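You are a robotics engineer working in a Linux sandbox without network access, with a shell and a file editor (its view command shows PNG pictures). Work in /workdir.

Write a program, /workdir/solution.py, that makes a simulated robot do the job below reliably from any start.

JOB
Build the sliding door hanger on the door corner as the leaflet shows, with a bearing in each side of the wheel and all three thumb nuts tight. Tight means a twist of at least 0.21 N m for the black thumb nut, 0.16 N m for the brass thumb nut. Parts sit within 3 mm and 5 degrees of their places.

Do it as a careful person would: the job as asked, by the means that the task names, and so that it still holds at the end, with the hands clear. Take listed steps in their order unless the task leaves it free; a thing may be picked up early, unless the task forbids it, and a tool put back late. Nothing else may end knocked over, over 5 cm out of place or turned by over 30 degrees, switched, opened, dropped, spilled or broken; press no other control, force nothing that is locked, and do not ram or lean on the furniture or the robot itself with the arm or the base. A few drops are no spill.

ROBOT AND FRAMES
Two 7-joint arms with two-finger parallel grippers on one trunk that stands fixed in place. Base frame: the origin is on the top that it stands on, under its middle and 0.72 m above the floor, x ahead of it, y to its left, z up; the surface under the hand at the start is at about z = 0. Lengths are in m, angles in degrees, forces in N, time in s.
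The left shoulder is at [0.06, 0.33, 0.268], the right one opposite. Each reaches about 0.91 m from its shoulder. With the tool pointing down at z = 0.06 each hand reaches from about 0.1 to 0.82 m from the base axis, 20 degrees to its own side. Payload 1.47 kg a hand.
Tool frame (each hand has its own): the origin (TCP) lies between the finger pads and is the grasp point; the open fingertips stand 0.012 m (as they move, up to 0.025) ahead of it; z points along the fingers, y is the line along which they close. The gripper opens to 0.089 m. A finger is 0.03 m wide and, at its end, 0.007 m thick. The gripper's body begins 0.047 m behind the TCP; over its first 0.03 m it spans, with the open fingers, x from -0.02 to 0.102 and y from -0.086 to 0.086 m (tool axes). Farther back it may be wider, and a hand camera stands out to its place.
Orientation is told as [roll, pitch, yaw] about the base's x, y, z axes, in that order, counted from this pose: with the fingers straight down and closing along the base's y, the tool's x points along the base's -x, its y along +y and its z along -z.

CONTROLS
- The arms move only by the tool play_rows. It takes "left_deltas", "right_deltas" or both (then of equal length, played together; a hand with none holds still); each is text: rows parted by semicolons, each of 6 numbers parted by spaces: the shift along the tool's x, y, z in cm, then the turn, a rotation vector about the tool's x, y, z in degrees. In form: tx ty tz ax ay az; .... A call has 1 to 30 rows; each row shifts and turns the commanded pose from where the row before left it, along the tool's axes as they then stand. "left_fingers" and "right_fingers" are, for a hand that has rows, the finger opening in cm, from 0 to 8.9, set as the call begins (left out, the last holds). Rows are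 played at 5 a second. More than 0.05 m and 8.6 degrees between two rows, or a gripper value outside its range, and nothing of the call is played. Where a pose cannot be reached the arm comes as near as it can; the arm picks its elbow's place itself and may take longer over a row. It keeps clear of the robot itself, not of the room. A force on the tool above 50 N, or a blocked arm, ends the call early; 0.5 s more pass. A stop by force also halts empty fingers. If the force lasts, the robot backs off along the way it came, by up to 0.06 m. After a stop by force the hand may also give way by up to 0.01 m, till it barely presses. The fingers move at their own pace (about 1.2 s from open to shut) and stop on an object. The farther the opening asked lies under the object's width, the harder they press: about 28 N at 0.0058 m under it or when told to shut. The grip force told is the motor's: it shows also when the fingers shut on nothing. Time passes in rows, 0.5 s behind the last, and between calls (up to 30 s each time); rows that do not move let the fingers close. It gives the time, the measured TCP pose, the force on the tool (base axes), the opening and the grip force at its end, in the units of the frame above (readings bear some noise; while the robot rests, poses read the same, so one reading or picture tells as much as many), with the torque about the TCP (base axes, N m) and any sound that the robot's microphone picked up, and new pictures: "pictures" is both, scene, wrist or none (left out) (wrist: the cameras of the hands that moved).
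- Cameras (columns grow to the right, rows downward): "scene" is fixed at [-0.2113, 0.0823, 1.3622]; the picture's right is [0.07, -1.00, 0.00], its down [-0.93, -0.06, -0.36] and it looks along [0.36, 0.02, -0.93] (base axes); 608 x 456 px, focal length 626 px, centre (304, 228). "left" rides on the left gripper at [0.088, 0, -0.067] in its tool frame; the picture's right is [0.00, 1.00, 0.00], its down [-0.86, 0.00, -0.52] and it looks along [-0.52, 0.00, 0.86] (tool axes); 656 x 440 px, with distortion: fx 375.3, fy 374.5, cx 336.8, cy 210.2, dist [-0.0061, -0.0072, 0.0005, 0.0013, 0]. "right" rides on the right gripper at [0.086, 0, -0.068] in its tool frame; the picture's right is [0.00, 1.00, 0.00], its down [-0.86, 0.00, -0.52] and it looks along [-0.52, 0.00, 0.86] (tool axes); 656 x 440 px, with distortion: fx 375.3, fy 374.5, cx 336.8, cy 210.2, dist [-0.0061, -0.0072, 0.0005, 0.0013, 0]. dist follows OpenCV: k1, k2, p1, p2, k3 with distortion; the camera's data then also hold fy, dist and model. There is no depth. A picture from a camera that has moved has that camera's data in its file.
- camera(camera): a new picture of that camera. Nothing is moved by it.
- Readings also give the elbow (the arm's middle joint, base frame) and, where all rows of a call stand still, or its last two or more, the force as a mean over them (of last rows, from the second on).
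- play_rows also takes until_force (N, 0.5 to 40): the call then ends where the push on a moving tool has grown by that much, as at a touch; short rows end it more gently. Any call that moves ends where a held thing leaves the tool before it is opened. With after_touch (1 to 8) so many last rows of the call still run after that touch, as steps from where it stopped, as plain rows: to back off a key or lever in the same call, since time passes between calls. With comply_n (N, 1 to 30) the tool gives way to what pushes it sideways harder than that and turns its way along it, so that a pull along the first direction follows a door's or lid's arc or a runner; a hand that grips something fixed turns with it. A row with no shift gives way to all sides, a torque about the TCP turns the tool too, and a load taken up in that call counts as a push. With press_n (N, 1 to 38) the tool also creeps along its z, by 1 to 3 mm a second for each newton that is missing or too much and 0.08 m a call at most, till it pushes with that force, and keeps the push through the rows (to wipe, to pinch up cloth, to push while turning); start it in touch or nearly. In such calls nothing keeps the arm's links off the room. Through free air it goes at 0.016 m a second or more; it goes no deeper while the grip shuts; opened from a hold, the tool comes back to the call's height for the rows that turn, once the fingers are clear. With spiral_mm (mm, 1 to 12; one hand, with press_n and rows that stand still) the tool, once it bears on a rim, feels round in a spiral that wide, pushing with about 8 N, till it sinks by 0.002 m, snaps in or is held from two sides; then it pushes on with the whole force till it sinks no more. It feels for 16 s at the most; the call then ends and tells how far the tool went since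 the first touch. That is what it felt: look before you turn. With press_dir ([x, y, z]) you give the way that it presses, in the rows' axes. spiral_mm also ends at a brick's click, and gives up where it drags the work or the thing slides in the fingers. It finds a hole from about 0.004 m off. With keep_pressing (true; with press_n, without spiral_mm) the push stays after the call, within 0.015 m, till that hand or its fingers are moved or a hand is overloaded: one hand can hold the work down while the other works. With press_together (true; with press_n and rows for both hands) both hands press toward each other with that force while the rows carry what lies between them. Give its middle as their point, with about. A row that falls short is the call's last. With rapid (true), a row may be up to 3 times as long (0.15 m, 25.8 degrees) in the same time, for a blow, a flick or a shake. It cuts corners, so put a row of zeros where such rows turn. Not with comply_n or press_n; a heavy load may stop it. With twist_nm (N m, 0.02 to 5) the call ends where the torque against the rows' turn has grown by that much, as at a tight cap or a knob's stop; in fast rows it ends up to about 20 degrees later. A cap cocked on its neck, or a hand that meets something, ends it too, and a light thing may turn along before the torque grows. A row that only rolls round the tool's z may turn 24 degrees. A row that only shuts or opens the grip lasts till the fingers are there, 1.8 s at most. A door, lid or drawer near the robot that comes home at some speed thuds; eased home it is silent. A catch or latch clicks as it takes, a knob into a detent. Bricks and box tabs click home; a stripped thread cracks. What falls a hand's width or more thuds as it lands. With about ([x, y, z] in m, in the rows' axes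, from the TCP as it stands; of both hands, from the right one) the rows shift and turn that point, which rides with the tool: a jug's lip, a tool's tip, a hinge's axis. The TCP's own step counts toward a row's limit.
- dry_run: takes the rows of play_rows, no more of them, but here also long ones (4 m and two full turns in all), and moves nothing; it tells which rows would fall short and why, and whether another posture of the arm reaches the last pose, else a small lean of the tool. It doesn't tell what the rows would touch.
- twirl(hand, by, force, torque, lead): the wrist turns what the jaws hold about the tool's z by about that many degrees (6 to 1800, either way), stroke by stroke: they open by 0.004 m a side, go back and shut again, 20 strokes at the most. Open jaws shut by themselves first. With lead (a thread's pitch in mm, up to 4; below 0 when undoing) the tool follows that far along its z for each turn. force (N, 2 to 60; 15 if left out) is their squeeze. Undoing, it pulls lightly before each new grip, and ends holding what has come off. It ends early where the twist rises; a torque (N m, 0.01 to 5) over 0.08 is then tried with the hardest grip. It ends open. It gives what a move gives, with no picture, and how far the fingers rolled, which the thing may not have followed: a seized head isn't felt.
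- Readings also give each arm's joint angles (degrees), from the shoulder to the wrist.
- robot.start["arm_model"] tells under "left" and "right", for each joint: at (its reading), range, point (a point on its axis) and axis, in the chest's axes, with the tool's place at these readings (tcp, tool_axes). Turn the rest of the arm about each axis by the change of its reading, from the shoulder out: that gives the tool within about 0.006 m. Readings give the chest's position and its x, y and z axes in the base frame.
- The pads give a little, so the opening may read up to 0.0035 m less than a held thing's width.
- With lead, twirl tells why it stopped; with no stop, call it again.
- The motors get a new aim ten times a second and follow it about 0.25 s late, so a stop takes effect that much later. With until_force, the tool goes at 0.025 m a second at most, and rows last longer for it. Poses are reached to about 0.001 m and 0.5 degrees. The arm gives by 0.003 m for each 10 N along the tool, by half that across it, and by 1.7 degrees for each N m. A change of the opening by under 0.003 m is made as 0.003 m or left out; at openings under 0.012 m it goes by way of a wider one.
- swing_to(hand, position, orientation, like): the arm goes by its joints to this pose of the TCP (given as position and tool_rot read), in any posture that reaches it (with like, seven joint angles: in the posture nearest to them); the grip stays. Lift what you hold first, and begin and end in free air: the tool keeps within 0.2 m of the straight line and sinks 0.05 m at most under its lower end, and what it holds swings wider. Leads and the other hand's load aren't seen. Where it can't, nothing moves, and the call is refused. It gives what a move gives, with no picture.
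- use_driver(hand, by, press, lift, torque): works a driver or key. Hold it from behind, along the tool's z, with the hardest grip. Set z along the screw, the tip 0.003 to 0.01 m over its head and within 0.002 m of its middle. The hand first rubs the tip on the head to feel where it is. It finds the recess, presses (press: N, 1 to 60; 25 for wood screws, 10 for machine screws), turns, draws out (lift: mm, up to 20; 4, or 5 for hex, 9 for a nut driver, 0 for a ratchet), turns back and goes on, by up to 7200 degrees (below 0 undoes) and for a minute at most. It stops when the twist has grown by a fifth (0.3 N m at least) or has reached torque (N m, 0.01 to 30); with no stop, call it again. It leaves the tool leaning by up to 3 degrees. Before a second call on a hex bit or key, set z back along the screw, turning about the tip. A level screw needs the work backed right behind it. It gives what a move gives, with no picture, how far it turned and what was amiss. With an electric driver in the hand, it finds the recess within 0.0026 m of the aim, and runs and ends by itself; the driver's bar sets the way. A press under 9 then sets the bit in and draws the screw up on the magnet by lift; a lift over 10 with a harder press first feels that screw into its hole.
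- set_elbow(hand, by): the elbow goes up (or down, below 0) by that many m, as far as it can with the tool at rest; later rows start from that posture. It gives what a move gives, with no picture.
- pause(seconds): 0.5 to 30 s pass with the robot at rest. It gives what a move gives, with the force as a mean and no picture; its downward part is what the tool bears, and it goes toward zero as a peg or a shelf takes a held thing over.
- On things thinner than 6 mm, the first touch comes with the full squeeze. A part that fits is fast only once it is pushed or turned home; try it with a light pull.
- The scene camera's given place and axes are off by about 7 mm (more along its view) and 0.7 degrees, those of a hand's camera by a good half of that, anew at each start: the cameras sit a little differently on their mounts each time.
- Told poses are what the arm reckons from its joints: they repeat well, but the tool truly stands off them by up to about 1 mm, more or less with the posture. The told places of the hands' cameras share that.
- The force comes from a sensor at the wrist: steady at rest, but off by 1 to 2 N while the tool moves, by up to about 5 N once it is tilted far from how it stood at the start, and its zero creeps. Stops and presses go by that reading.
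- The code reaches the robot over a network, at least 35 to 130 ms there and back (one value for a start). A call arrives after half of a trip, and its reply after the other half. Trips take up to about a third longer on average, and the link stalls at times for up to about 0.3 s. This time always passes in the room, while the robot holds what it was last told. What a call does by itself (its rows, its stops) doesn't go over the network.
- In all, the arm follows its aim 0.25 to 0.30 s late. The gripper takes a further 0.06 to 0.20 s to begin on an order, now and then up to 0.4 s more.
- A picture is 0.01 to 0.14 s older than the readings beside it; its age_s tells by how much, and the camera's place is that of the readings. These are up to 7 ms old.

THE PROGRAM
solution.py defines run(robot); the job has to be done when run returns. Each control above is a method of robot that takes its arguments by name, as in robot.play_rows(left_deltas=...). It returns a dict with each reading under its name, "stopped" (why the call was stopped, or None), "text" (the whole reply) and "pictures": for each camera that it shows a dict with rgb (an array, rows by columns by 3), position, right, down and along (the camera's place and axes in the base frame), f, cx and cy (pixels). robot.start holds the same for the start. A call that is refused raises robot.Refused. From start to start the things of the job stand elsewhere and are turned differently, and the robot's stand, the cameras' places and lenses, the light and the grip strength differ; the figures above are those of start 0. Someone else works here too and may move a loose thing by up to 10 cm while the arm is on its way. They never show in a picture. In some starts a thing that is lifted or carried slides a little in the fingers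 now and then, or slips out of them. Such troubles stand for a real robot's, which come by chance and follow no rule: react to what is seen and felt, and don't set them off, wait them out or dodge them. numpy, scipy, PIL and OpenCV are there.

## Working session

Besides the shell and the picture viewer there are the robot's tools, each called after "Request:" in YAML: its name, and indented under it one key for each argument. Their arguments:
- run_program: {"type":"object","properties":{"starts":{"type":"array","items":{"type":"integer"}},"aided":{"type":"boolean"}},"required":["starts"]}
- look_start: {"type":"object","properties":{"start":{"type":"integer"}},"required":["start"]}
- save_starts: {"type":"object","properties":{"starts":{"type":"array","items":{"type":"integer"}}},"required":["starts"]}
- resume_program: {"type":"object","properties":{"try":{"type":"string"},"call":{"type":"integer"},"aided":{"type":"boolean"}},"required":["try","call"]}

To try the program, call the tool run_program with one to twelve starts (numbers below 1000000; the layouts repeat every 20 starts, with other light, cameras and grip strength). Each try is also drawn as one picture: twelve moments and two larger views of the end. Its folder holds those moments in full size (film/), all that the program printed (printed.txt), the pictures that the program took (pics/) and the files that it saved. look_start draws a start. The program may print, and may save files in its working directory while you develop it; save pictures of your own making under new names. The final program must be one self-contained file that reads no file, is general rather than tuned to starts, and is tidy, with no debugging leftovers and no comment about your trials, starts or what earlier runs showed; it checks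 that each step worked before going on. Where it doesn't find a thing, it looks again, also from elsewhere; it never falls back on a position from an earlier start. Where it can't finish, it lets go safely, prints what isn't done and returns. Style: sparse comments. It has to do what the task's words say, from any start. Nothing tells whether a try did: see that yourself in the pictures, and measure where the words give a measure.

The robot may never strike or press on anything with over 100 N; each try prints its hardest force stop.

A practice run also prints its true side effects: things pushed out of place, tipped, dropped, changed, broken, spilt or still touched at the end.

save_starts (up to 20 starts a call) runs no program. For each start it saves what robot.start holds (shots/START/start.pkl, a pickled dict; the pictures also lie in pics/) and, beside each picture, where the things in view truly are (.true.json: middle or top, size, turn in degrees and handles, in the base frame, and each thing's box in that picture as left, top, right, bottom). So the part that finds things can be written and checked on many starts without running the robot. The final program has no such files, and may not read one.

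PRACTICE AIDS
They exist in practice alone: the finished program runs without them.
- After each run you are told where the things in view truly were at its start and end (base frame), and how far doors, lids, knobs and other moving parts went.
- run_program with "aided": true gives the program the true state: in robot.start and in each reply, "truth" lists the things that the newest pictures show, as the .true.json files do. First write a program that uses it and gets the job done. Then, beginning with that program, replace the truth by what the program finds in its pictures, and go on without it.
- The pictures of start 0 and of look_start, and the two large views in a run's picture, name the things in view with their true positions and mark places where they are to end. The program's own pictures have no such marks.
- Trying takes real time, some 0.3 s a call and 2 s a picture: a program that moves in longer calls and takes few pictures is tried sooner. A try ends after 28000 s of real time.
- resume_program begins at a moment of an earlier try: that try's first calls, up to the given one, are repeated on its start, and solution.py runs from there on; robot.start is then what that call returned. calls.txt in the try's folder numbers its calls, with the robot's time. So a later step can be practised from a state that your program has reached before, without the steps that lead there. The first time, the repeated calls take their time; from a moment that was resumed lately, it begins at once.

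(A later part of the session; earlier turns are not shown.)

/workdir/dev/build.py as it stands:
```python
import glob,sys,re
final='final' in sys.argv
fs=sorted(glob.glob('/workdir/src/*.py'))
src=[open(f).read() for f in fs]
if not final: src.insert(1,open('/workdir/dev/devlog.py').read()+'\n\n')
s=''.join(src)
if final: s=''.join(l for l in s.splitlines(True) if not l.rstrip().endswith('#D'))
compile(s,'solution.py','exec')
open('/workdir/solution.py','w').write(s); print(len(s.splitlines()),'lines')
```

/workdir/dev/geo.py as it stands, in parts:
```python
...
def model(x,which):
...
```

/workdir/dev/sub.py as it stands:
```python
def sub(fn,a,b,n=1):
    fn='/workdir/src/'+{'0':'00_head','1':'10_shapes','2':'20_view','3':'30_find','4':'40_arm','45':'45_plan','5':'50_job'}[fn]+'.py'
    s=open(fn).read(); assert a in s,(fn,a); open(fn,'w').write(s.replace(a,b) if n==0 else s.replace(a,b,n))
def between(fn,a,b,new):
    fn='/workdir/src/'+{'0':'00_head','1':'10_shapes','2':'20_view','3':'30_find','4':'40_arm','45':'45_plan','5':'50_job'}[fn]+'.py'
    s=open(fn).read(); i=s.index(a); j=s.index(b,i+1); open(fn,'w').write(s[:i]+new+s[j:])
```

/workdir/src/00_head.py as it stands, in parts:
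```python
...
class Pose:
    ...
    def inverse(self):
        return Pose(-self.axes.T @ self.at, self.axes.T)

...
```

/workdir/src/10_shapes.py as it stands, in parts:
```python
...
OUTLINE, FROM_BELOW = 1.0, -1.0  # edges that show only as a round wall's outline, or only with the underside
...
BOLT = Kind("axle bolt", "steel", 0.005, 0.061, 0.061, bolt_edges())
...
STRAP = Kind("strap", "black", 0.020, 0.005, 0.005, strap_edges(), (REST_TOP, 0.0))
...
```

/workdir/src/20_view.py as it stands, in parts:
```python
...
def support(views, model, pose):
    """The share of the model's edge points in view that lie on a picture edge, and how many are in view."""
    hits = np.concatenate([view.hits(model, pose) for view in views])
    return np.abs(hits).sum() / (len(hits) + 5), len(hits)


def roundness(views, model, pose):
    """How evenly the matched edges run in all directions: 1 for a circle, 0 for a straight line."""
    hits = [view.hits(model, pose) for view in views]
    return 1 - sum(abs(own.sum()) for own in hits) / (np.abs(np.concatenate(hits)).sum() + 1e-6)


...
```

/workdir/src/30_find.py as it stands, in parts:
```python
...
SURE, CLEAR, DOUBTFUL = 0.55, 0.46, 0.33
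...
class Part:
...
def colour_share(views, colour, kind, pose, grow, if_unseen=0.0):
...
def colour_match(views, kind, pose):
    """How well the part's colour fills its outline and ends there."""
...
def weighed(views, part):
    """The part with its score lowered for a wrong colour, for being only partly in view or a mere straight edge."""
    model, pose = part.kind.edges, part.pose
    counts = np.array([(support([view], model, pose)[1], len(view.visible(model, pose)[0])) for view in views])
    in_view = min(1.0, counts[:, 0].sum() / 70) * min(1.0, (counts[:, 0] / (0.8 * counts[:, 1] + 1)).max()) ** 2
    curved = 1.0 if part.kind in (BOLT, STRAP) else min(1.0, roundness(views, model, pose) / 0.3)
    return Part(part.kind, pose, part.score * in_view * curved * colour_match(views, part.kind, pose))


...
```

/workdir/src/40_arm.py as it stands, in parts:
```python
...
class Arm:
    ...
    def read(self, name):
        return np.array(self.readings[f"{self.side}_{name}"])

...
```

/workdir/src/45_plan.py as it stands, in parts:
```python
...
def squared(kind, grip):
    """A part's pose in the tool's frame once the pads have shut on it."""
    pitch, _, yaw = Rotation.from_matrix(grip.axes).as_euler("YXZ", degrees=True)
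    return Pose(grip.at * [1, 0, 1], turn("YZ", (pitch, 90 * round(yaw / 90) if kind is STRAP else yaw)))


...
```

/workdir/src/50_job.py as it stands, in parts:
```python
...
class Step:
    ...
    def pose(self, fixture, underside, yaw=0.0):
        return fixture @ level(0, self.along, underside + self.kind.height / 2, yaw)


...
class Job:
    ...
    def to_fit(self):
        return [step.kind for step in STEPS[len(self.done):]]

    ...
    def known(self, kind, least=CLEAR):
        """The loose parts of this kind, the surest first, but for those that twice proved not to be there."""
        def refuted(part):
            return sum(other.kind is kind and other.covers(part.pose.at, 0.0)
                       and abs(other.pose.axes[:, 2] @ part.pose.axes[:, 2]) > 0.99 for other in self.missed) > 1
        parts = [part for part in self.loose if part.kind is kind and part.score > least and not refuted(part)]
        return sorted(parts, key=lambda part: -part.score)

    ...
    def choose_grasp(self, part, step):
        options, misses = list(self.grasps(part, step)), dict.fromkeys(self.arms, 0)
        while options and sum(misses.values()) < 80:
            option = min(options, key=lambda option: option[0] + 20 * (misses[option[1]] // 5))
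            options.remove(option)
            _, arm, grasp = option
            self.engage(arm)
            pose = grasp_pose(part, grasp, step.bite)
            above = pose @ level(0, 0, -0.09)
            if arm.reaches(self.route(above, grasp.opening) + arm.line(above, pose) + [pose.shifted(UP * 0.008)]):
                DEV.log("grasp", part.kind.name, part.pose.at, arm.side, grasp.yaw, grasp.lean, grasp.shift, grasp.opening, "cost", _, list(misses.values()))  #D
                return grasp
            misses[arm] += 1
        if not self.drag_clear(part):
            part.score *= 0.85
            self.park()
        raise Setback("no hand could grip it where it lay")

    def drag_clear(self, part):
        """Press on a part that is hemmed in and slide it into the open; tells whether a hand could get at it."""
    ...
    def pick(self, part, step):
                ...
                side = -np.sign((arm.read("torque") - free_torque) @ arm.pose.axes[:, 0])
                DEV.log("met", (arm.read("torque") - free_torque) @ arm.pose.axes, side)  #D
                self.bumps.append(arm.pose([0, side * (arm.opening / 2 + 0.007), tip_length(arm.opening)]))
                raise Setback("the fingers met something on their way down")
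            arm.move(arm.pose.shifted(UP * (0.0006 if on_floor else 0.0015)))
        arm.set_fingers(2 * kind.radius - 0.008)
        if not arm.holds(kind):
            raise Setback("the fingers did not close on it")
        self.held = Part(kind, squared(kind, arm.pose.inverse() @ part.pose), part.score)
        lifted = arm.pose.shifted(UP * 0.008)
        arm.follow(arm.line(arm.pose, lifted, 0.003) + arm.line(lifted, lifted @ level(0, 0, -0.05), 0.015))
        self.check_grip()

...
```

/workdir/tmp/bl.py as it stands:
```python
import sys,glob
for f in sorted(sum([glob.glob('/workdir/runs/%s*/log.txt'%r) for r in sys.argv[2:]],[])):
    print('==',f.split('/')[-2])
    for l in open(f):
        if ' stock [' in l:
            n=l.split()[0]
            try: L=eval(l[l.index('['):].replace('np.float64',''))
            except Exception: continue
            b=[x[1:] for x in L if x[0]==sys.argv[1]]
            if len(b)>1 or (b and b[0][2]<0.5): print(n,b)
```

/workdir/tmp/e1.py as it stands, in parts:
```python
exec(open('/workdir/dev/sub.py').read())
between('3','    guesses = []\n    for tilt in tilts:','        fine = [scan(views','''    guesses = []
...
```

```bash
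cd /workdir; python - <<'E'
exec(open('/workdir/dev/sub.py').read())
sub('3','''    curved = 1.0 if part.kind in (BOLT, STRAP) else min(1.0, roundness(views, model, pose) / 0.3)
    return Part(part.kind, pose, part.score * in_view * curved * colour_match(views, part.kind, pose))
''','''    shaped = 1.0 if part.kind in (BOLT, STRAP) else min(1.0, roundness(views, model, pose) / 0.3)
    if part.kind is BOLT and pose.tilt > 50:
        ends = support(views, model[model[:, 9] != OUTLINE], pose)[0]
        shaped = min(1.0, ends / 0.4) * (1 - colour_share(views, "wood", BOLT, pose, 0.0))
    return Part(part.kind, pose, part.score * in_view * shaped * colour_match(views, part.kind, pose))
''')
sub('5','''        if not self.drag_clear(part):
''','''        if part.score < CLEAR or not self.drag_clear(part):
''')
sub('5','''        self.held = Part(kind, squared(kind, arm.pose.inverse() @ part.pose), part.score)
''','''        self.held = Part(kind, squared(kind, arm.pose.inverse() @ part.pose), part.score)
        surplus = self.known(kind, 0.0)[self.to_fit.count(kind) - 1:]
        self.loose = [other for other in self.loose if other not in surplus]
''')
E
grep -n "dataclass" -A1 src/30_find.py | head; grep " stock " runs/039_start256/log.txt | sed -n 3,6p | cut -c1-330; python tmp/bl.py 'spacer' 039 038 | cut -c1-200 | head -70
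```

```text
56:@dataclass(eq=False)
57-class Part:
112 175 stock [('bearing', [0.203, -0.224, 0.004], 0, 0.79), ('bearing', [0.227, -0.325, 0.005], 0, 0.75), ('strap', [0.137, -0.002, 0.02], 1, 0.71), ('wheel', [0.364, -0.307, 0.011], 0, 0.69), ('axle bolt', [0.152, -0.048, 0.006], 88, 0.55), ('spacer', [0.398, -0.444, 0.017], 0, 0.39), ('axle bolt', [0.401, -0.456, 0.034], 9, 0
122 221 stock [('bearing', [0.204, -0.224, 0.004], 0, 0.74), ('black thumb nut', [0.194, 0.19, 0.006], 0, 0.69), ('strap', [0.137, -0.001, 0.02], 1, 0.68), ('black washer', [0.363, -0.304, 0.026], 9, 0.59)]
141 246 stock [('black thumb nut', [0.194, 0.19, 0.006], 0, 0.74), ('bearing', [0.204, -0.224, 0.005], 0, 0.73), ('strap', [0.137, -0.001, 0.02], 1, 0.72), ('black washer', [0.364, -0.305, 0.025], 8, 0.62), ('axle bolt', [0.279, -0.197, 0.018], 86, 0.39)]
187 340 stock [('black thumb nut', [0.507, 0.267, 0.006], 0, 0.81), ('black thumb nut', [0.193, 0.189, 0.006], 0, 0.79), ('brass thumb nut', [0.342, 0.334, 0.018], 0, 0.77), ('spacer', [0.402, -0.454, 0.005], 0, 0.75), ('brass washer', [0.28, 0.225, 0.024], 0, 0.75), ('wheel', [0.364, -0.308, 0.011], 0, 0.69), ('bearing', [0.203
== 038_start212
106 [([0.245, -0.159, 0.005], 0, 0.71), ([0.334, -0.41, 0.005], 0, 0.33)]
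151 [([0.25, -0.169, 0.017], 0, 0.38)]
184 [([0.25, -0.17, 0.017], 0, 0.37)]
== 038_start220
343 [([0.57, -0.111, 0.022], 54, 0.59), ([0.583, 0.08, 0.009], 71, 0.55), ([0.577, 0.195, 0.02], 72, 0.47), ([0.564, 0.199, 0.03], 59, 0.46), ([0.577, 0.224, 0.019], 75, 0.45), ([0.271, 0.165, 0.028],
382 [([0.421, 0.042, 0.023], 0, 0.36)]
392 [([0.374, 0.326, 0.004], 54, 0.51), ([0.42, 0.045, 0.023], 27, 0.44), ([0.32, 0.161, 0.059], 15, 0.38)]
421 [([0.581, 0.172, 0.011], 79, 0.63), ([0.583, -0.013, 0.007], 68, 0.54), ([0.582, 0.222, 0.009], 80, 0.47), ([0.585, -0.118, 0.009], 78, 0.46), ([0.264, 0.292, 0.011], 46, 0.44), ([0.581, 0.156, 0.
437 [([0.427, 0.035, 0.023], 0, 0.37), ([0.408, 0.049, 0.023], 0, 0.34)]
447 [([0.417, 0.04, 0.021], 46, 0.43), ([0.37, 0.323, 0.018], 49, 0.4), ([0.564, 0.313, 0.011], 57, 0.4), ([0.385, 0.018, 0.023], 0, 0.38), ([0.406, 0.297, 0.058], 47, 0.34)]
463 [([0.584, -0.132, 0.005], 60, 0.45), ([0.547, 0.101, 0.016], 64, 0.42), ([0.424, 0.005, 0.034], 75, 0.4), ([0.483, -0.042, 0.01], 60, 0.38)]
490 [([0.107, 0.07, 0.059], 23, 0.4)]
536 [([-0.022, -0.32, 0.023], 60, 0.42), ([0.239, 0.347, 0.012], 78, 0.37), ([0.07, 0.013, 0.022], 48, 0.35), ([-0.042, -0.061, 0.017], 35, 0.34)]
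548 [([-0.014, -0.351, 0.023], 62, 0.38), ([-0.012, -0.338, 0.02], 28, 0.36), ([-0.037, -0.316, 0.024], 61, 0.36), ([0.065, -0.257, 0.02], 66, 0.35), ([0.107, -0.275, 0.018], 61, 0.34)]
556 [([0.269, 0.155, 0.017], 0, 0.39)]
607 [([0.142, 0.301, 0.023], 38, 0.54), ([0.566, 0.103, 0.025], 53, 0.54), ([0.583, 0.044, 0.008], 68, 0.48), ([0.567, 0.167, 0.026], 66, 0.38), ([0.212, 0.358, 0.012], 42, 0.34), ([0.567, 0.145, 0.02
== 038_start221
89 [([0.405, -0.252, 0.005], 0, 0.77), ([0.25, -0.118, 0.005], 0, 0.38)]
195 [([0.259, -0.116, 0.005], 0, 0.37)]
== 038_start225
== 038_start226
210 [([0.464, -0.379, 0.005], 0, 0.82), ([0.222, -0.171, 0.005], 0, 0.33)]
250 [([0.516, -0.242, 0.005], 0, 0.78), ([0.364, -0.149, 0.023], 0, 0.33)]
== 038_start228
137 [([0.293, -0.212, 0.005], 0, 0.4)]
== 038_start230
92 [([0.533, -0.049, 0.005], 0, 0.36), ([0.491, -0.062, 0.005], 0, 0.35)]
129 [([0.328, -0.55, 0.005], 0, 0.57), ([0.503, -0.35, 0.005], 0, 0.35), ([0.46, -0.364, 0.005], 0, 0.34)]
196 [([0.328, -0.55, 0.005], 0, 0.54), ([0.502, -0.35, 0.004], 0, 0.34)]
214 [([0.327, -0.55, 0.005], 0, 0.7), ([0.636, -0.525, 0.005], 0, 0.36)]
== 038_start231
111 [([0.138, -0.159, 0.004], 0, 0.69), ([0.466, -0.134, 0.004], 0, 0.34)]
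157 [([0.139, -0.159, 0.005], 0, 0.69), ([0.467, -0.134, 0.004], 0, 0.35), ([0.288, -0.135, 0.004], 0, 0.33)]
302 [([0.138, -0.159, 0.005], 0, 0.7), ([0.354, -0.102, 0.023], 0, 0.34)]
345 [([0.139, -0.184, 0.005], 0, 0.84), ([-0.038, -0.335, 0.005], 0, 0.37), ([-0.025, -0.326, 0.017], 0, 0.35)]
== 038_start233
== 038_start234
101 [([0.338, -0.313, 0.005], 0, 0.72), ([0.299, -0.125, 0.023], 0, 0.38)]
283 [([0.339, -0.314, 0.005], 0, 0.76), ([0.186, -0.063, 0.017], 0, 0.35)]
361 [([0.339, -0.314, 0.005], 0, 0.83), ([0.327, -0.133, 0.023], 0, 0.37), ([0.418, -0.184, 0.005], 0, 0.34)]
414 [([0.322, -0.165, 0.023], 0, 0.38)]
435 [([0.124, -0.291, 0.023], 62, 0.46), ([0.107, -0.265, 0.023], 62, 0.43), ([0.318, -0.164, 0.013], 11, 0.41), ([0.126, -0.305, 0.008], 26, 0.37), ([0.084, 0.004, 0.026], 30, 0.35)]
441 [([0.319, -0.164, 0.023], 0, 0.35)]
450 [([0.067, -0.042, 0.023], 43, 0.49), ([0.295, -0.154, 0.029], 86, 0.47), ([0.319, -0.164, 0.021], 8, 0.41), ([0.341, -0.197, 0.024], 70, 0.4), ([0.047, -0.056, 0.021], 45, 0.38), ([0.158, -0.116, 
468 [([0.321, -0.163, 0.023], 0, 0.34)]
489 [([0.469, 0.014, 0.018], 78, 0.54), ([0.32, -0.164, 0.027], 33, 0.46), ([0.122, -0.293, 0.019], 62, 0.44), ([0.478, -0.137, 0.012], 89, 0.41), ([0.07, 0.081, 0.006], 25, 0.34)]
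517 [([0.187, 0.131, 0.006], 57, 0.34), ([0.492, 0.285, 0.008], 88, 0.33)]
525 [([0.322, -0.165, 0.023], 0, 0.36)]
546 [([0.096, -0.27, 0.011], 45, 0.5), ([0.321, -0.164, 0.027], 21, 0.4), ([0.132, -0.277, 0.03], 46, 0.39), ([0.067, 0.079, 0.006], 25, 0.38), ([0.143, 0.051, 0.019], 49, 0.34)]
554 [([0.322, -0.164, 0.023], 0, 0.42)]
557 [([0.27, -0.195, 0.016], 85, 0.48), ([0.107, -0.277, 0.013], 60, 0.45), ([0.318, -0.166, 0.027], 2, 0.44), ([0.152, -0.117, 0.022], 66, 0.41), ([0.068, -0.041, 0.023], 41, 0.38), ([0.127, -0.309, 
568 [([0.322, -0.164, 0.023], 0, 0.35)]
589 [([0.321, -0.164, 0.027], 89, 0.64), ([0.487, -0.136, 0.008], 83, 0.37), ([0.068, -0.023, 0.017], 45, 0.36), ([0.058, -0.05, 0.022], 47, 0.34)]
612 [([0.365, -0.258, 0.005], 0, 0.85), ([0.313, -0.148, 0.023], 0, 0.37)]
== 039_start241
223 [([0.406, -0.253, 0.005], 0, 0.72), ([0.296, -0.087, 0.005], 0, 0.35)]
311 [([0.406, -0.253, 0.005], 0, 0.73), ([0.263, -0.114, 0.005], 0, 0.33)]
399 [([0.406, -0.253, 0.005], 0, 0.7), ([0.261, -0.115, 0.004], 0, 0.34)]
443 [([0.407, -0.254, 0.005], 0, 0.69), ([0.264, -0.114, 0.005], 0, 0.35), ([0.297, -0.086, 0.005], 0, 0.34)]
487 [([0.407, -0.254, 0.005], 0, 0.7), ([0.297, -0.087, 0.005], 0, 0.36)]
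521 [([0.406, -0.253, 0.005], 0, 0.71), ([0.263, -0.115, 0.005], 0, 0.33)]
== 039_start243
89 [([0.398, -0.414, 0.005], 0, 0.75), ([0.364, -0.248, 0.005], 0, 0.35)]
151 [([0.398, -0.414, 0.005], 0, 0.73), ([0.482, -0.305, 0.005], 0, 0.34)]
218 [([0.398, -0.414, 0.005], 0, 0.75), ([0.467, -0.295, 0.005], 0, 0.36)]
291 [([0.467, -0.293, 0.005], 0, 0.38)]
== 039_start245
95 [([0.395, -0.293, 0.005], 0, 0.82), ([0.287, -0.294, 0.004], 0, 0.35)]
142 [([0.395, -0.293, 0.005], 0, 0.86), ([0.38, -0.353, 0.005], 0, 0.34)]
```

```bash
cd /workdir; python dev/build.py
```

```text
1838 lines
```

Request:
run_program:
  starts: [260,261,262,263,264,265,266,267,268,269,270,271]

```text
start 260: the program ran to its end; ended at 1174 s after 412 calls; force stops 0; side effects: none; picture: runs/040_start260/film.png
truly, at the start (base frame, m): axle bolt middle [0.165, -0.184, 0.03], turned -15.0 degrees; ball bearing middle [0.442, -0.113, 0.004], turned 141.0 degrees; ball bearing middle [0.102, 0.029, 0.004], turned 156.0 degrees; grooved wheel middle [0.212, -0.007, 0.011], turned -65.0 degrees; steel spacer middle [0.443, -0.228, 0.005], turned -43.0 degrees; hanger strap middle [0.238, 0.22, 0.021], turned -87.0 degrees; black washer middle [0.357, 0.483, 0.024], turned -83.0 degrees; black washer middle [0.364, 0.424, 0.024], turned -83.0 degrees; brass washer middle [0.372, 0.364, 0.024], turned -83.0 degrees; black thumb nut middle [0.565, 0.332, 0.006], turned -42.0 degrees; black thumb nut middle [0.543, 0.123, 0.006], turned 76.0 degrees; brass thumb nut middle [0.417, 0.397, 0.018], turned -73.0 degrees; washer board middle [0.404, 0.429, 0.014], turned -83.0 degrees; leaflet middle [0.677, 0.063, 0.133], turned -90.0 degrees; tape measure middle [0.73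, 0.6, 0.033], turned -101.0 degrees; strap rest middle [0.238, 0.22, 0.009], turned -87.0 degrees
truly, at the end (base frame, m): axle bolt middle [0.4, 0.025, 0.044], turned -33.0 degrees; grooved wheel middle [0.4, 0.025, 0.031], turned -130.0 degrees; hanger strap middle [0.4, 0.123, 0.056], turned -90.0 degrees; black washer middle [0.4, 0.14, 0.059], turned -101.0 degrees; brass washer middle [0.4, 0.025, 0.06], turned -99.0 degrees; black thumb nut middle [0.4, 0.22, 0.067], turned -69.0 degrees; black thumb nut middle [0.4, 0.14, 0.067], turned -116.0 degrees; brass thumb nut middle [0.4, 0.025, 0.067], turned -85.0 degrees; washer board middle [0.404, 0.429, 0.014], turned -83.0 degrees; tape measure middle [0.73, 0.6, 0.033], turned -101.0 degrees; strap rest middle [0.238, 0.22, 0.009], turned -87.0 degrees

start 261: the program ran to its end; ended at 1065 s after 351 calls; force stops 0; side effects: none; picture: runs/040_start261/film.png
truly, at the start (base frame, m): axle bolt middle [0.193, -0.139, 0.03], turned 144.0 degrees; ball bearing middle [0.374, -0.34, 0.004], turned -151.0 degrees; ball bearing middle [0.337, -0.24, 0.004], turned -112.0 degrees; grooved wheel middle [0.472, -0.255, 0.011], turned -102.0 degrees; steel spacer middle [0.405, -0.252, 0.005], turned 67.0 degrees; hanger strap middle [0.217, 0.048, 0.021], turned -94.0 degrees; black washer middle [0.36, 0.39, 0.024], turned -90.0 degrees; black washer middle [0.36, 0.33, 0.024], turned -90.0 degrees; brass washer middle [0.36, 0.27, 0.024], turned -90.0 degrees; black thumb nut middle [0.228, 0.348, 0.006], turned 165.0 degrees; black thumb nut middle [0.554, 0.413, 0.006], turned 154.0 degrees; brass thumb nut middle [0.294, 0.19, 0.006], turned -159.0 degrees; washer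 board middle [0.4, 0.33, 0.014], turned -90.0 degrees; strap rest middle [0.217, 0.047, 0.009], turned -94.0 degrees; leaflet middle [0.673, 0.104, 0.133], turned -93.0 degrees
truly, at the end (base frame, m): axle bolt middle [0.4, -0.075, 0.044], turned 86.0 degrees; grooved wheel middle [0.4, -0.075, 0.031], turned -105.0 degrees; hanger strap middle [0.4, 0.022, 0.056], turned -90.0 degrees; black washer middle [0.401, 0.12, 0.059], turned -108.0 degrees; black washer middle [0.399, 0.04, 0.059], turned -90.0 degrees; brass washer middle [0.4, -0.075, 0.06], turned -90.0 degrees; black thumb nut middle [0.4, 0.04, 0.067], turned 138.0 degrees; black thumb nut middle [0.4, 0.12, 0.067], turned 124.0 degrees; brass thumb nut middle [0.4, -0.075, 0.067], turned -133.0 degrees; washer board middle [0.4, 0.33, 0.014], turned -90.0 degrees; tape measure middle [0.73, 0.5, 0.033], turned -101.0 degrees

start 262: the program ran to its end; ended at 1346 s after 471 calls; force stops 0; side effects: none; picture: runs/040_start262/film.png
truly, at the start (base frame, m): axle bolt middle [0.302, -0.16, 0.03], turned 146.0 degrees; ball bearing middle [0.331, -0.086, 0.004], turned 89.0 degrees; ball bearing middle [0.409, -0.238, 0.004], turned -163.0 degrees; grooved wheel middle [0.048, -0.166, 0.011], turned -153.0 degrees; steel spacer middle [0.151, -0.117, 0.005], turned -31.0 degrees; hanger strap middle [0.128, 0.083, 0.021], turned -94.0 degrees; black washer middle [0.307, 0.519, 0.024], turned -93.0 degrees; black washer middle [0.304, 0.459, 0.024], turned -93.0 degrees; brass washer middle [0.301, 0.4, 0.024], turned -93.0 degrees; black thumb nut middle [0.431, 0.517, 0.012], turned 35.0 degrees; black thumb nut middle [0.136, 0.463, 0.006], turned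 45.0 degrees; brass thumb nut middle [0.407, 0.375, 0.018], turned -58.0 degrees; leaflet middle [0.59, 0.09, 0.133], turned -82.0 degrees; strap rest middle [0.128, 0.083, 0.009], turned -94.0 degrees
truly, at the end (base frame, m): axle bolt middle [0.3, 0.025, 0.044], turned 146.0 degrees; ball bearing middle [0.3, 0.025, 0.038], turned 179.0 degrees; grooved wheel middle [0.3, 0.025, 0.031], turned -66.0 degrees; steel spacer middle [0.3, 0.025, 0.047], turned -91.0 degrees; hanger strap middle [0.3, 0.123, 0.056], turned -90.0 degrees; black washer middle [0.3, 0.221, 0.059], turned -139.0 degrees; black washer middle [0.3, 0.14, 0.059], turned -123.0 degrees; brass washer middle [0.3, 0.025, 0.06], turned -105.0 degrees; black thumb nut middle [0.3, 0.22, 0.067], turned -14.0 degrees; black thumb nut middle [0.3, 0.14, 0.067], turned -28.0 degrees; brass thumb nut middle [0.3, 0.025, 0.067], turned 103.0 degrees; washer board middle [0.344, 0.458, 0.014], turned -92.0 degrees; tape measure middle [0.63, 0.6, 0.033], turned -101.0 degrees; spring clamp middle [0.652, -0.339, 0.012], turned -83.0 degrees

start 263: the program ran to its end; ended at 1129 s after 358 calls; force stops 0; side effects: none; picture: runs/040_start263/film.png
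truly, at the start (base frame, m): axle bolt middle [0.335, -0.267, 0.03], turned 98.0 degrees; ball bearing middle [0.137, -0.007, 0.004], turned -78.0 degrees; ball bearing middle [0.491, -0.248, 0.004], turned -68.0 degrees; grooved wheel middle [0.158, -0.166, 0.011], turned 92.0 degrees; steel spacer middle [0.399, -0.414, 0.005], turned 89.0 degrees; hanger strap middle [0.271, -0.064, 0.021], turned -81.0 degrees; black washer middle [0.356, 0.369, 0.024], turned -85.0 degrees; black washer middle [0.361, 0.309, 0.024], turned -85.0 degrees; brass washer middle [0.366, 0.25, 0.024], turned -85.0 degrees; black thumb nut middle [0.18, 0.284, 0.006], turned -131.0 degrees; black thumb nut middle [0.596, 0.229, 0.006], turned 142.0 degrees; brass thumb nut middle [0.365, 0.46, 0.006], turned 43.0 degrees; washer board middle [0.401, 0.313, 0.014], turned -85.0 degrees; strap rest middle [0.271, -0.065, 0.009], turned -81.0 degrees; leaflet middle [0.679, -0.083, 0.133], turned -101.0 degrees
truly, at the end (base frame, m): axle bolt middle [0.4, -0.075, 0.044], turned 86.0 degrees; grooved wheel middle [0.4, -0.075, 0.031], turned 164.0 degrees; hanger strap middle [0.4, 0.023, 0.056], turned -90.0 degrees; black washer middle [0.4, 0.04, 0.059], turned -100.0 degrees; black washer middle [0.401, 0.12, 0.059], turned -81.0 degrees; brass washer middle [0.4, -0.075, 0.06], turned -71.0 degrees; black thumb nut middle [0.4, 0.04, 0.067], turned -128.0 degrees; black thumb nut middle [0.4, 0.12, 0.067], turned 127.0 degrees; brass thumb nut middle [0.4, -0.075, 0.067], turned 10.0 degrees; washer board middle [0.401, 0.313, 0.014], turned -85.0 degrees; tape measure middle [0.73, 0.5, 0.033], turned -101.0 degrees

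start 264: the program ran to its end; ended at 1123 s after 364 calls; force stops 0; side effects: none; picture: runs/040_start264/film.png
truly, at the start (base frame, m): axle bolt middle [0.279, -0.452, 0.03], turned -23.0 degrees; ball bearing middle [0.57, 0.049, 0.004], turned 121.0 degrees; ball bearing middle [0.43, -0.223, 0.004], turned -73.0 degrees; grooved wheel middle [0.238, -0.111, 0.011], turned 66.0 degrees; steel spacer middle [0.374, -0.368, 0.005], turned 77.0 degrees; hanger strap middle [0.219, 0.078, 0.021], turned -58.0 degrees; black washer middle [0.363, 0.411, 0.024], turned -93.0 degrees; black washer middle [0.36, 0.351, 0.024], turned -93.0 degrees; brass washer middle [0.357, 0.291, 0.024], turned -93.0 degrees; black thumb nut middle [0.295, 0.475, 0.006], turned 166.0 degrees; black thumb nut middle [0.186, 0.337, 0.006], turned -22.0 degrees; brass thumb nut middle [0.26, 0.289, 0.006], turned 9.0 degrees; washer board middle [0.4, 0.349, 0.014], turned -93.0 degrees; strap rest middle [0.219, 0.077, 0.009], turned -58.0 degrees; leaflet middle [0.712, 0.083, 0.133], turned -88.0 degrees
truly, at the end (base frame, m): ball bearing middle [0.4, -0.075, 0.038], turned -107.0 degrees; grooved wheel middle [0.4, -0.075, 0.031], turned 17.0 degrees; hanger strap middle [0.4, 0.023, 0.056], turned -90.0 degrees; black washer middle [0.4, 0.04, 0.059], turned -107.0 degrees; black washer middle [0.4, 0.12, 0.059], turned -110.0 degrees; black thumb nut middle [0.4, 0.12, 0.067], turned 120.0 degrees; black thumb nut middle [0.4, 0.04, 0.067], turned -79.0 degrees; brass thumb nut middle [0.4, -0.075, 0.067], turned -46.0 degrees; washer board middle [0.4, 0.349, 0.014], turned -93.0 degrees; tape measure middle [0.73, 0.5, 0.033], turned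 -101.0 degrees

start 265: the program ran to its end; ended at 1030 s after 321 calls; force stops 0; side effects: none; picture: runs/040_start265/film.png
truly, at the start (base frame, m): ball bearing middle [0.492, -0.422, 0.004], turned -16.0 degrees; ball bearing middle [0.352, -0.566, 0.004], turned -123.0 degrees; grooved wheel middle [0.531, -0.287, 0.011], turned 33.0 degrees; steel spacer middle [0.394, -0.293, 0.005], turned 62.0 degrees; hanger strap middle [0.231, -0.055, 0.021], turned -97.0 degrees; black washer middle [0.377, 0.287, 0.024], turned -87.0 degrees; black washer middle [0.379, 0.227, 0.024], turned -87.0 degrees; brass washer middle [0.382, 0.167, 0.024], turned -87.0 degrees; black thumb nut middle [0.3, 0.263, 0.006], turned -98.0 degrees; black thumb nut middle [0.563, 0.095, 0.006], turned 49.0 degrees; brass thumb nut middle [0.41, 0.405, 0.006], turned -23.0 degrees; washer board middle [0.419, 0.228, 0.014], turned -87.0 degrees; strap rest middle [0.231, -0.056, 0.009], turned -97.0 degrees; leaflet middle [0.703, -0.038, 0.133], turned -87.0 degrees
truly, at the end (base frame, m): axle bolt middle [0.4, -0.175, 0.044], turned -94.0 degrees; ball bearing middle [0.4, -0.175, 0.038], turned -76.0 degrees; grooved wheel middle [0.4, -0.175, 0.031], turned 62.0 degrees; hanger strap middle [0.4, -0.078, 0.056], turned -90.0 degrees; black washer middle [0.4, -0.06, 0.059], turned -83.0 degrees; black washer middle [0.401, 0.02, 0.059], turned -74.0 degrees; brass washer middle [0.4, -0.175, 0.06], turned -77.0 degrees; black thumb nut middle [0.4, -0.06, 0.067], turned -96.0 degrees; black thumb nut middle [0.4, 0.02, 0.067], turned -176.0 degrees; brass thumb nut middle [0.4, -0.175, 0.067], turned -32.0 degrees; washer board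 middle [0.419, 0.228, 0.014], turned -87.0 degrees; spring clamp middle [0.752, -0.538, 0.012], turned -83.0 degrees; tape measure middle [0.73, 0.4, 0.033], turned -101.0 degrees

start 266: the program ran to its end; ended at 1192 s after 403 calls; force stops 0; side effects: none; picture: runs/040_start266/film.png
truly, at the start (base frame, m): axle bolt middle [0.357, -0.344, 0.03], turned 40.0 degrees; ball bearing middle [0.412, -0.347, 0.004], turned 128.0 degrees; ball bearing middle [0.278, -0.302, 0.004], turned -120.0 degrees; grooved wheel middle [0.356, -0.278, 0.011], turned 179.0 degrees; steel spacer middle [0.463, -0.379, 0.005], turned 73.0 degrees; hanger strap middle [0.164, -0.066, 0.021], turned -67.0 degrees; black washer middle [0.243, 0.378, 0.024], turned -107.0 degrees; black washer middle [0.226, 0.32, 0.024], turned -107.0 degrees; brass washer middle [0.208, 0.263, 0.024], turned -107.0 degrees; black thumb nut middle [0.185, 0.164, 0.006], turned -67.0 degrees; black thumb nut middle [0.529, 0.279, 0.006], turned 111.0 degrees; brass thumb nut middle [0.386, 0.167, 0.006], turned -106.0 degrees; leaflet middle [0.653, -0.122, 0.133], turned -93.0 degrees; washer board middle [0.264, 0.309, 0.014], turned -107.0 degrees; strap rest middle [0.165, -0.067, 0.009], turned -67.0 degrees
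truly, at the end (base frame, m): axle bolt middle [0.35, -0.125, 0.044], turned 26.0 degrees; ball bearing middle [0.35, -0.125, 0.038], turned 142.0 degrees; grooved wheel middle [0.35, -0.125, 0.031], turned 175.0 degrees; hanger strap middle [0.351, -0.028, 0.056], turned -90.0 degrees; black washer middle [0.35, -0.011, 0.059], turned -123.0 degrees; black washer middle [0.351, 0.07, 0.059], turned -116.0 degrees; brass washer middle [0.351, -0.125, 0.06], turned -91.0 degrees; black thumb nut middle [0.35, -0.01, 0.067], turned -150.0 degrees; black thumb nut middle [0.35, 0.07, 0.067], turned 93.0 degrees; brass thumb nut middle [0.35, -0.125, 0.067], turned 166.0 degrees; washer board middle [0.264, 0.309, 0.014], turned -107.0 degrees; tape measure middle [0.68, 0.45, 0.033], turned -101.0 degrees; spring clamp middle [0.702, -0.488, 0.012], turned -83.0 degrees

start 267: the program ran to its end; ended at 1140 s after 385 calls; force stops 0; side effects: none; picture: runs/040_start267/film.png
truly, at the start (base frame, m): axle bolt middle [0.168, -0.209, 0.03], turned -109.0 degrees; ball bearing middle [0.522, -0.106, 0.004], turned 12.0 degrees; ball bearing middle [0.173, 0.102, 0.004], turned 77.0 degrees; grooved wheel middle [0.414, -0.13, 0.011], turned -163.0 degrees; steel spacer middle [0.246, 0.005, 0.005], turned -55.0 degrees; hanger strap middle [0.251, 0.165, 0.021], turned -83.0 degrees; black washer middle [0.375, 0.494, 0.024], turned -91.0 degrees; black washer middle [0.375, 0.434, 0.024], turned -91.0 degrees; brass washer middle [0.374, 0.374, 0.024], turned -91.0 degrees; black thumb nut middle [0.556, 0.334, 0.006], turned 149.0 degrees; black thumb nut middle [0.507, 0.603, 0.006], turned 2.0 degrees; brass thumb nut middle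 [0.235, 0.393, 0.006], turned -16.0 degrees; washer board middle [0.415, 0.434, 0.014], turned -91.0 degrees; strap rest middle [0.251, 0.164, 0.009], turned -83.0 degrees; leaflet middle [0.711, 0.171, 0.133], turned -93.0 degrees
truly, at the end (base frame, m): axle bolt middle [0.4, 0.025, 0.044], turned -154.0 degrees; grooved wheel middle [0.4, 0.025, 0.031], turned 165.0 degrees; hanger strap middle [0.4, 0.122, 0.056], turned -90.0 degrees; black washer middle [0.4, 0.14, 0.059], turned -121.0 degrees; black washer middle [0.4, 0.22, 0.059], turned -105.0 degrees; brass washer middle [0.4, 0.025, 0.06], turned -105.0 degrees; black thumb nut middle [0.4, 0.14, 0.067], turned 76.0 degrees; black thumb nut middle [0.4, 0.22, 0.067], turned -43.0 degrees; brass thumb nut middle [0.4, 0.025, 0.067], turned -28.0 degrees; washer board middle [0.415, 0.434, 0.014], turned -91.0 degrees; tape measure middle [0.73, 0.6, 0.033], turned -101.0 degrees

start 268: the program ran to its end; ended at 1297 s after 475 calls; force stops 0; side effects: none; picture: runs/040_start268/film.png
truly, at the start (base frame, m): axle bolt middle [0.438, -0.204, 0.03], turned -63.0 degrees; ball bearing middle [0.344, -0.267, 0.004], turned -174.0 degrees; grooved wheel middle [0.197, -0.281, 0.011], turned 94.0 degrees; steel spacer middle [0.294, -0.213, 0.005], turned -3.0 degrees; hanger strap middle [0.221, -0.008, 0.021], turned -74.0 degrees; black washer middle [0.36, 0.39, 0.024], turned -90.0 degrees; black washer middle [0.36, 0.33, 0.024], turned -90.0 degrees; brass washer middle [0.36, 0.27, 0.024], turned -90.0 degrees; black thumb nut middle [0.276, 0.209, 0.006], turned 45.0 degrees; black thumb nut middle [0.333, 0.466, 0.006], turned -46.0 degrees; brass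 thumb nut middle [0.191, 0.232, 0.006], turned 56.0 degrees; washer board middle [0.4, 0.33, 0.014], turned -90.0 degrees; strap rest middle [0.221, -0.008, 0.009], turned -74.0 degrees; leaflet middle [0.684, 0.145, 0.133], turned -79.0 degrees
truly, at the end (base frame, m): axle bolt middle [0.4, -0.075, 0.044], turned -93.0 degrees; grooved wheel middle [0.4, -0.075, 0.031], turned 92.0 degrees; hanger strap middle [0.401, 0.022, 0.056], turned -90.0 degrees; black washer middle [0.4, 0.04, 0.059], turned -105.0 degrees; black washer middle [0.4, 0.12, 0.059], turned -83.0 degrees; brass washer middle [0.401, -0.075, 0.06], turned 94.0 degrees; black thumb nut middle [0.4, 0.04, 0.067], turned 62.0 degrees; black thumb nut middle [0.4, 0.12, 0.067], turned -93.0 degrees; brass thumb nut middle [0.4, -0.075, 0.067], turned 59.0 degrees; washer board middle [0.4, 0.33, 0.014], turned -90.0 degrees; tape measure middle [0.73, 0.5, 0.033], turned -101.0 degrees

start 269: the program ran to its end; ended at 937 s after 1084 calls; force stops 0; side effects: hg nut1 is still touched; picture: runs/040_start269/film.png
truly, at the start (base frame, m): axle bolt middle [0.099, -0.221, 0.03], turned -177.0 degrees; ball bearing middle [0.508, -0.111, 0.004], turned 70.0 degrees; ball bearing middle [0.365, -0.274, 0.004], turned -5.0 degrees; grooved wheel middle [0.316, -0.393, 0.011], turned -106.0 degrees; steel spacer middle [0.49, -0.277, 0.005], turned -30.0 degrees; hanger strap middle [0.213, -0.064, 0.021], turned -84.0 degrees; black washer middle [0.298, 0.331, 0.024], turned -88.0 degrees; black washer middle [0.3, 0.271, 0.024], turned -88.0 degrees; brass washer middle [0.302, 0.211, 0.024], turned -88.0 degrees; black thumb nut middle [0.166, 0.143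, 0.006], turned -172.0 degrees; brass thumb nut middle [0.486, 0.307, 0.006], turned 75.0 degrees; leaflet middle [0.651, 0.002, 0.133], turned -91.0 degrees; strap rest middle [0.213, -0.064, 0.009], turned -84.0 degrees; washer board middle [0.34, 0.272, 0.014], turned -88.0 degrees
truly, at the end (base frame, m): axle bolt middle [0.35, -0.125, 0.044], turned 150.0 degrees; ball bearing middle [0.35, -0.125, 0.038], turned -5.0 degrees; grooved wheel middle [0.35, -0.125, 0.031], turned -90.0 degrees; hanger strap middle [0.35, -0.028, 0.056], turned -90.0 degrees; black washer middle [0.35, -0.011, 0.059], turned -88.0 degrees; black washer middle [0.35, 0.07, 0.06], turned -75.0 degrees; brass washer middle [0.35, -0.125, 0.06], turned -74.0 degrees; black thumb nut middle [0.35, -0.01, 0.067], turned 100.0 degrees; black thumb nut middle [0.156, 0.35, 0.012], turned -24.0 degrees; brass thumb nut middle [0.486, 0.307, 0.006], turned 75.0 degrees; washer board middle [0.34, 0.272, 0.014], turned -88.0 degrees; spring clamp middle [0.702, -0.489, 0.012], turned -83.0 degrees; strap rest middle [0.213, -0.064, 0.009], turned -84.0 degrees

start 270: the program ran to its end; ended at 1823 s after 689 calls; force stops 0; side effects: none; picture: runs/040_start270/film.png
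truly, at the start (base frame, m): axle bolt middle [0.491, -0.027, 0.03], turned 66.0 degrees; ball bearing middle [0.418, -0.338, 0.004], turned -121.0 degrees; ball bearing middle [0.13, -0.406, 0.004], turned 33.0 degrees; grooved wheel middle [0.302, -0.383, 0.011], turned -90.0 degrees; steel spacer middle [0.327, -0.55, 0.005], turned -32.0 degrees; hanger strap middle [0.203, -0.192, 0.021], turned -86.0 degrees; black washer middle [0.307, 0.255, 0.024], turned -89.0 degrees; black washer middle [0.308, 0.195, 0.024], turned -89.0 degrees; brass washer middle [0.309, 0.135, 0.024], turned -89.0 degrees; black thumb nut middle [0.553, 0.193, 0.006], turned 50.0 degrees; black thumb nut middle [0.189, 0.069, 0.006], turned -123.0 degrees; brass thumb nut middle [0.367, 0.206, 0.018], turned -125.0 degrees; washer board middle [0.348, 0.196, 0.014], turned -89.0 degrees; leaflet middle [0.64, -0.067, 0.133], turned -96.0 degrees; strap rest middle [0.203, -0.192, 0.009], turned -86.0 degrees; tape measure middle [0.68, 0.35, 0.033], turned -101.0 degrees
truly, at the end (base frame, m): axle bolt middle [0.35, -0.225, 0.044], turned -93.0 degrees; ball bearing middle [0.35, -0.225, 0.038], turned 71.0 degrees; grooved wheel middle [0.35, -0.225, 0.031], turned -79.0 degrees; hanger strap middle [0.35, -0.127, 0.056], turned -90.0 degrees; black washer middle [0.351, -0.11, 0.059], turned -75.0 degrees; black washer middle [0.35, -0.03, 0.059], turned -60.0 degrees; brass washer middle [0.35, -0.225, 0.06], turned -150.0 degrees; black thumb nut middle [0.35, -0.11, 0.067], turned -60.0 degrees; black thumb nut middle [0.35, -0.03, 0.067], turned -77.0 degrees; brass thumb nut middle [0.35, -0.225, 0.067], turned -108.0 degrees; spring clamp middle [0.702, -0.588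, 0.012], turned -83.0 degrees; washer board middle [0.348, 0.196, 0.014], turned -89.0 degrees

start 271: the program ran to its end; ended at 1038 s after 335 calls; force stops 0; side effects: none; picture: runs/040_start271/film.png
truly, at the start (base frame, m): axle bolt middle [0.344, -0.276, 0.03], turned -129.0 degrees; ball bearing middle [0.291, -0.191, 0.004], turned 175.0 degrees; ball bearing middle [0.314, -0.328, 0.004], turned -118.0 degrees; grooved wheel middle [0.411, -0.269, 0.011], turned -102.0 degrees; steel spacer middle [0.139, -0.16, 0.005], turned 156.0 degrees; hanger strap middle [0.196, 0.125, 0.021], turned -81.0 degrees; black washer middle [0.315, 0.388, 0.024], turned -91.0 degrees; black washer middle [0.314, 0.328, 0.024], turned -91.0 degrees; brass washer middle [0.313, 0.268, 0.024], turned -91.0 degrees; black thumb nut middle [0.48, 0.392, 0.006], turned 103.0 degrees; black thumb nut middle [0.233, 0.385, 0.006], turned -32.0 degrees; brass thumb nut middle [0.363, 0.295, 0.018], turned -80.0 degrees; washer board middle [0.354, 0.328, 0.014], turned -91.0 degrees; leaflet middle [0.638, 0.147, 0.133], turned -95.0 degrees; strap rest middle [0.196, 0.124, 0.009], turned -81.0 degrees
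truly, at the end (base frame, m): axle bolt middle [0.35, -0.075, 0.044], turned -153.0 degrees; ball bearing middle [0.35, -0.075, 0.038], turned 140.0 degrees; grooved wheel middle [0.35, -0.075, 0.031], turned -105.0 degrees; hanger strap middle [0.349, 0.022, 0.056], turned -90.0 degrees; black washer middle [0.35, 0.12, 0.059], turned -105.0 degrees; black washer middle [0.35, 0.04, 0.059], turned -91.0 degrees; brass washer middle [0.35, -0.075, 0.06], turned -75.0 degrees; black thumb nut middle [0.35, 0.04, 0.067], turned 61.0 degrees; black thumb nut middle [0.35, 0.12, 0.067], turned -61.0 degrees; brass thumb nut middle [0.35, -0.075, 0.067], turned -82.0 degrees; washer board middle [0.354, 0.328, 0.014], turned -91.0 degrees; tape measure middle [0.68, 0.5, 0.033], turned -101.0 degrees; spring clamp middle [0.702, -0.439, 0.012], turned -83.0 degrees
```

```bash
cd /workdir; for d in runs/040_start*; do echo "== $d"; grep -E "SETBACK|Stopped|could not be parked" $d/log.txt | cut -c1-150 | head -9; done
```

```text
== runs/040_start260
== runs/040_start261
== runs/040_start262
115 216 SETBACK wheel it is not where it was seen
404 903 SETBACK black thumb nut stopped in row 4 (left hand): the held thing left the tool; the commanded pose is now the measured one
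== runs/040_start263
139 276 SETBACK bearing it is not where it was seen
== runs/040_start264
== runs/040_start265
== runs/040_start266
144 275 SETBACK bearing stopped in row 8 (right hand): the held thing left the tool; the commanded pose is now the measured one
== runs/040_start267
== runs/040_start268
193 332 SETBACK strap stopped in row 7 (right hand): the held thing left the tool; the commanded pose is now the measured one
206 359 SETBACK strap it is not seen at its place
224 395 SETBACK strap no hand could grip it where it lay
260 457 SETBACK brass washer stopped in row 10 (left hand): the held thing left the tool; the commanded pose is now the measured one
407 1021 SETBACK brass thumb nut it is not where it was seen
424 1052 SETBACK brass thumb nut stopped in row 8 (left hand): the held thing left the tool; the commanded pose is now the measured one
== runs/040_start269
275 489 SETBACK black thumb nut no hand could grip it where it lay
314 706 SETBACK black thumb nut no hand could grip it where it lay
323 710 SETBACK black thumb nut no hand could grip it where it lay
332 715 SETBACK black thumb nut no hand could grip it where it lay
348 745 SETBACK black thumb nut the left hand fell short of its aim
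716 746 PRINT Stopped: there is no free spot for the black thumb nut. Not fitted: black thumb nut, brass thumb nut.
1084 841 PRINT The hand could not be parked: there is no free spot for the black thumb nut
== runs/040_start270
98 194 SETBACK axle bolt it is not seen at its place
105 205 SETBACK axle bolt it is not seen at its place
156 310 SETBACK axle bolt no hand could grip it where it lay
233 484 SETBACK axle bolt the left hand fell short of its aim
240 504 SETBACK axle bolt the left hand fell short of its aim
247 525 SETBACK axle bolt the left hand fell short of its aim
254 546 SETBACK axle bolt the left hand fell short of its aim
261 566 SETBACK axle bolt the left hand fell short of its aim
268 586 SETBACK axle bolt the left hand fell short of its aim
== runs/040_start271
```

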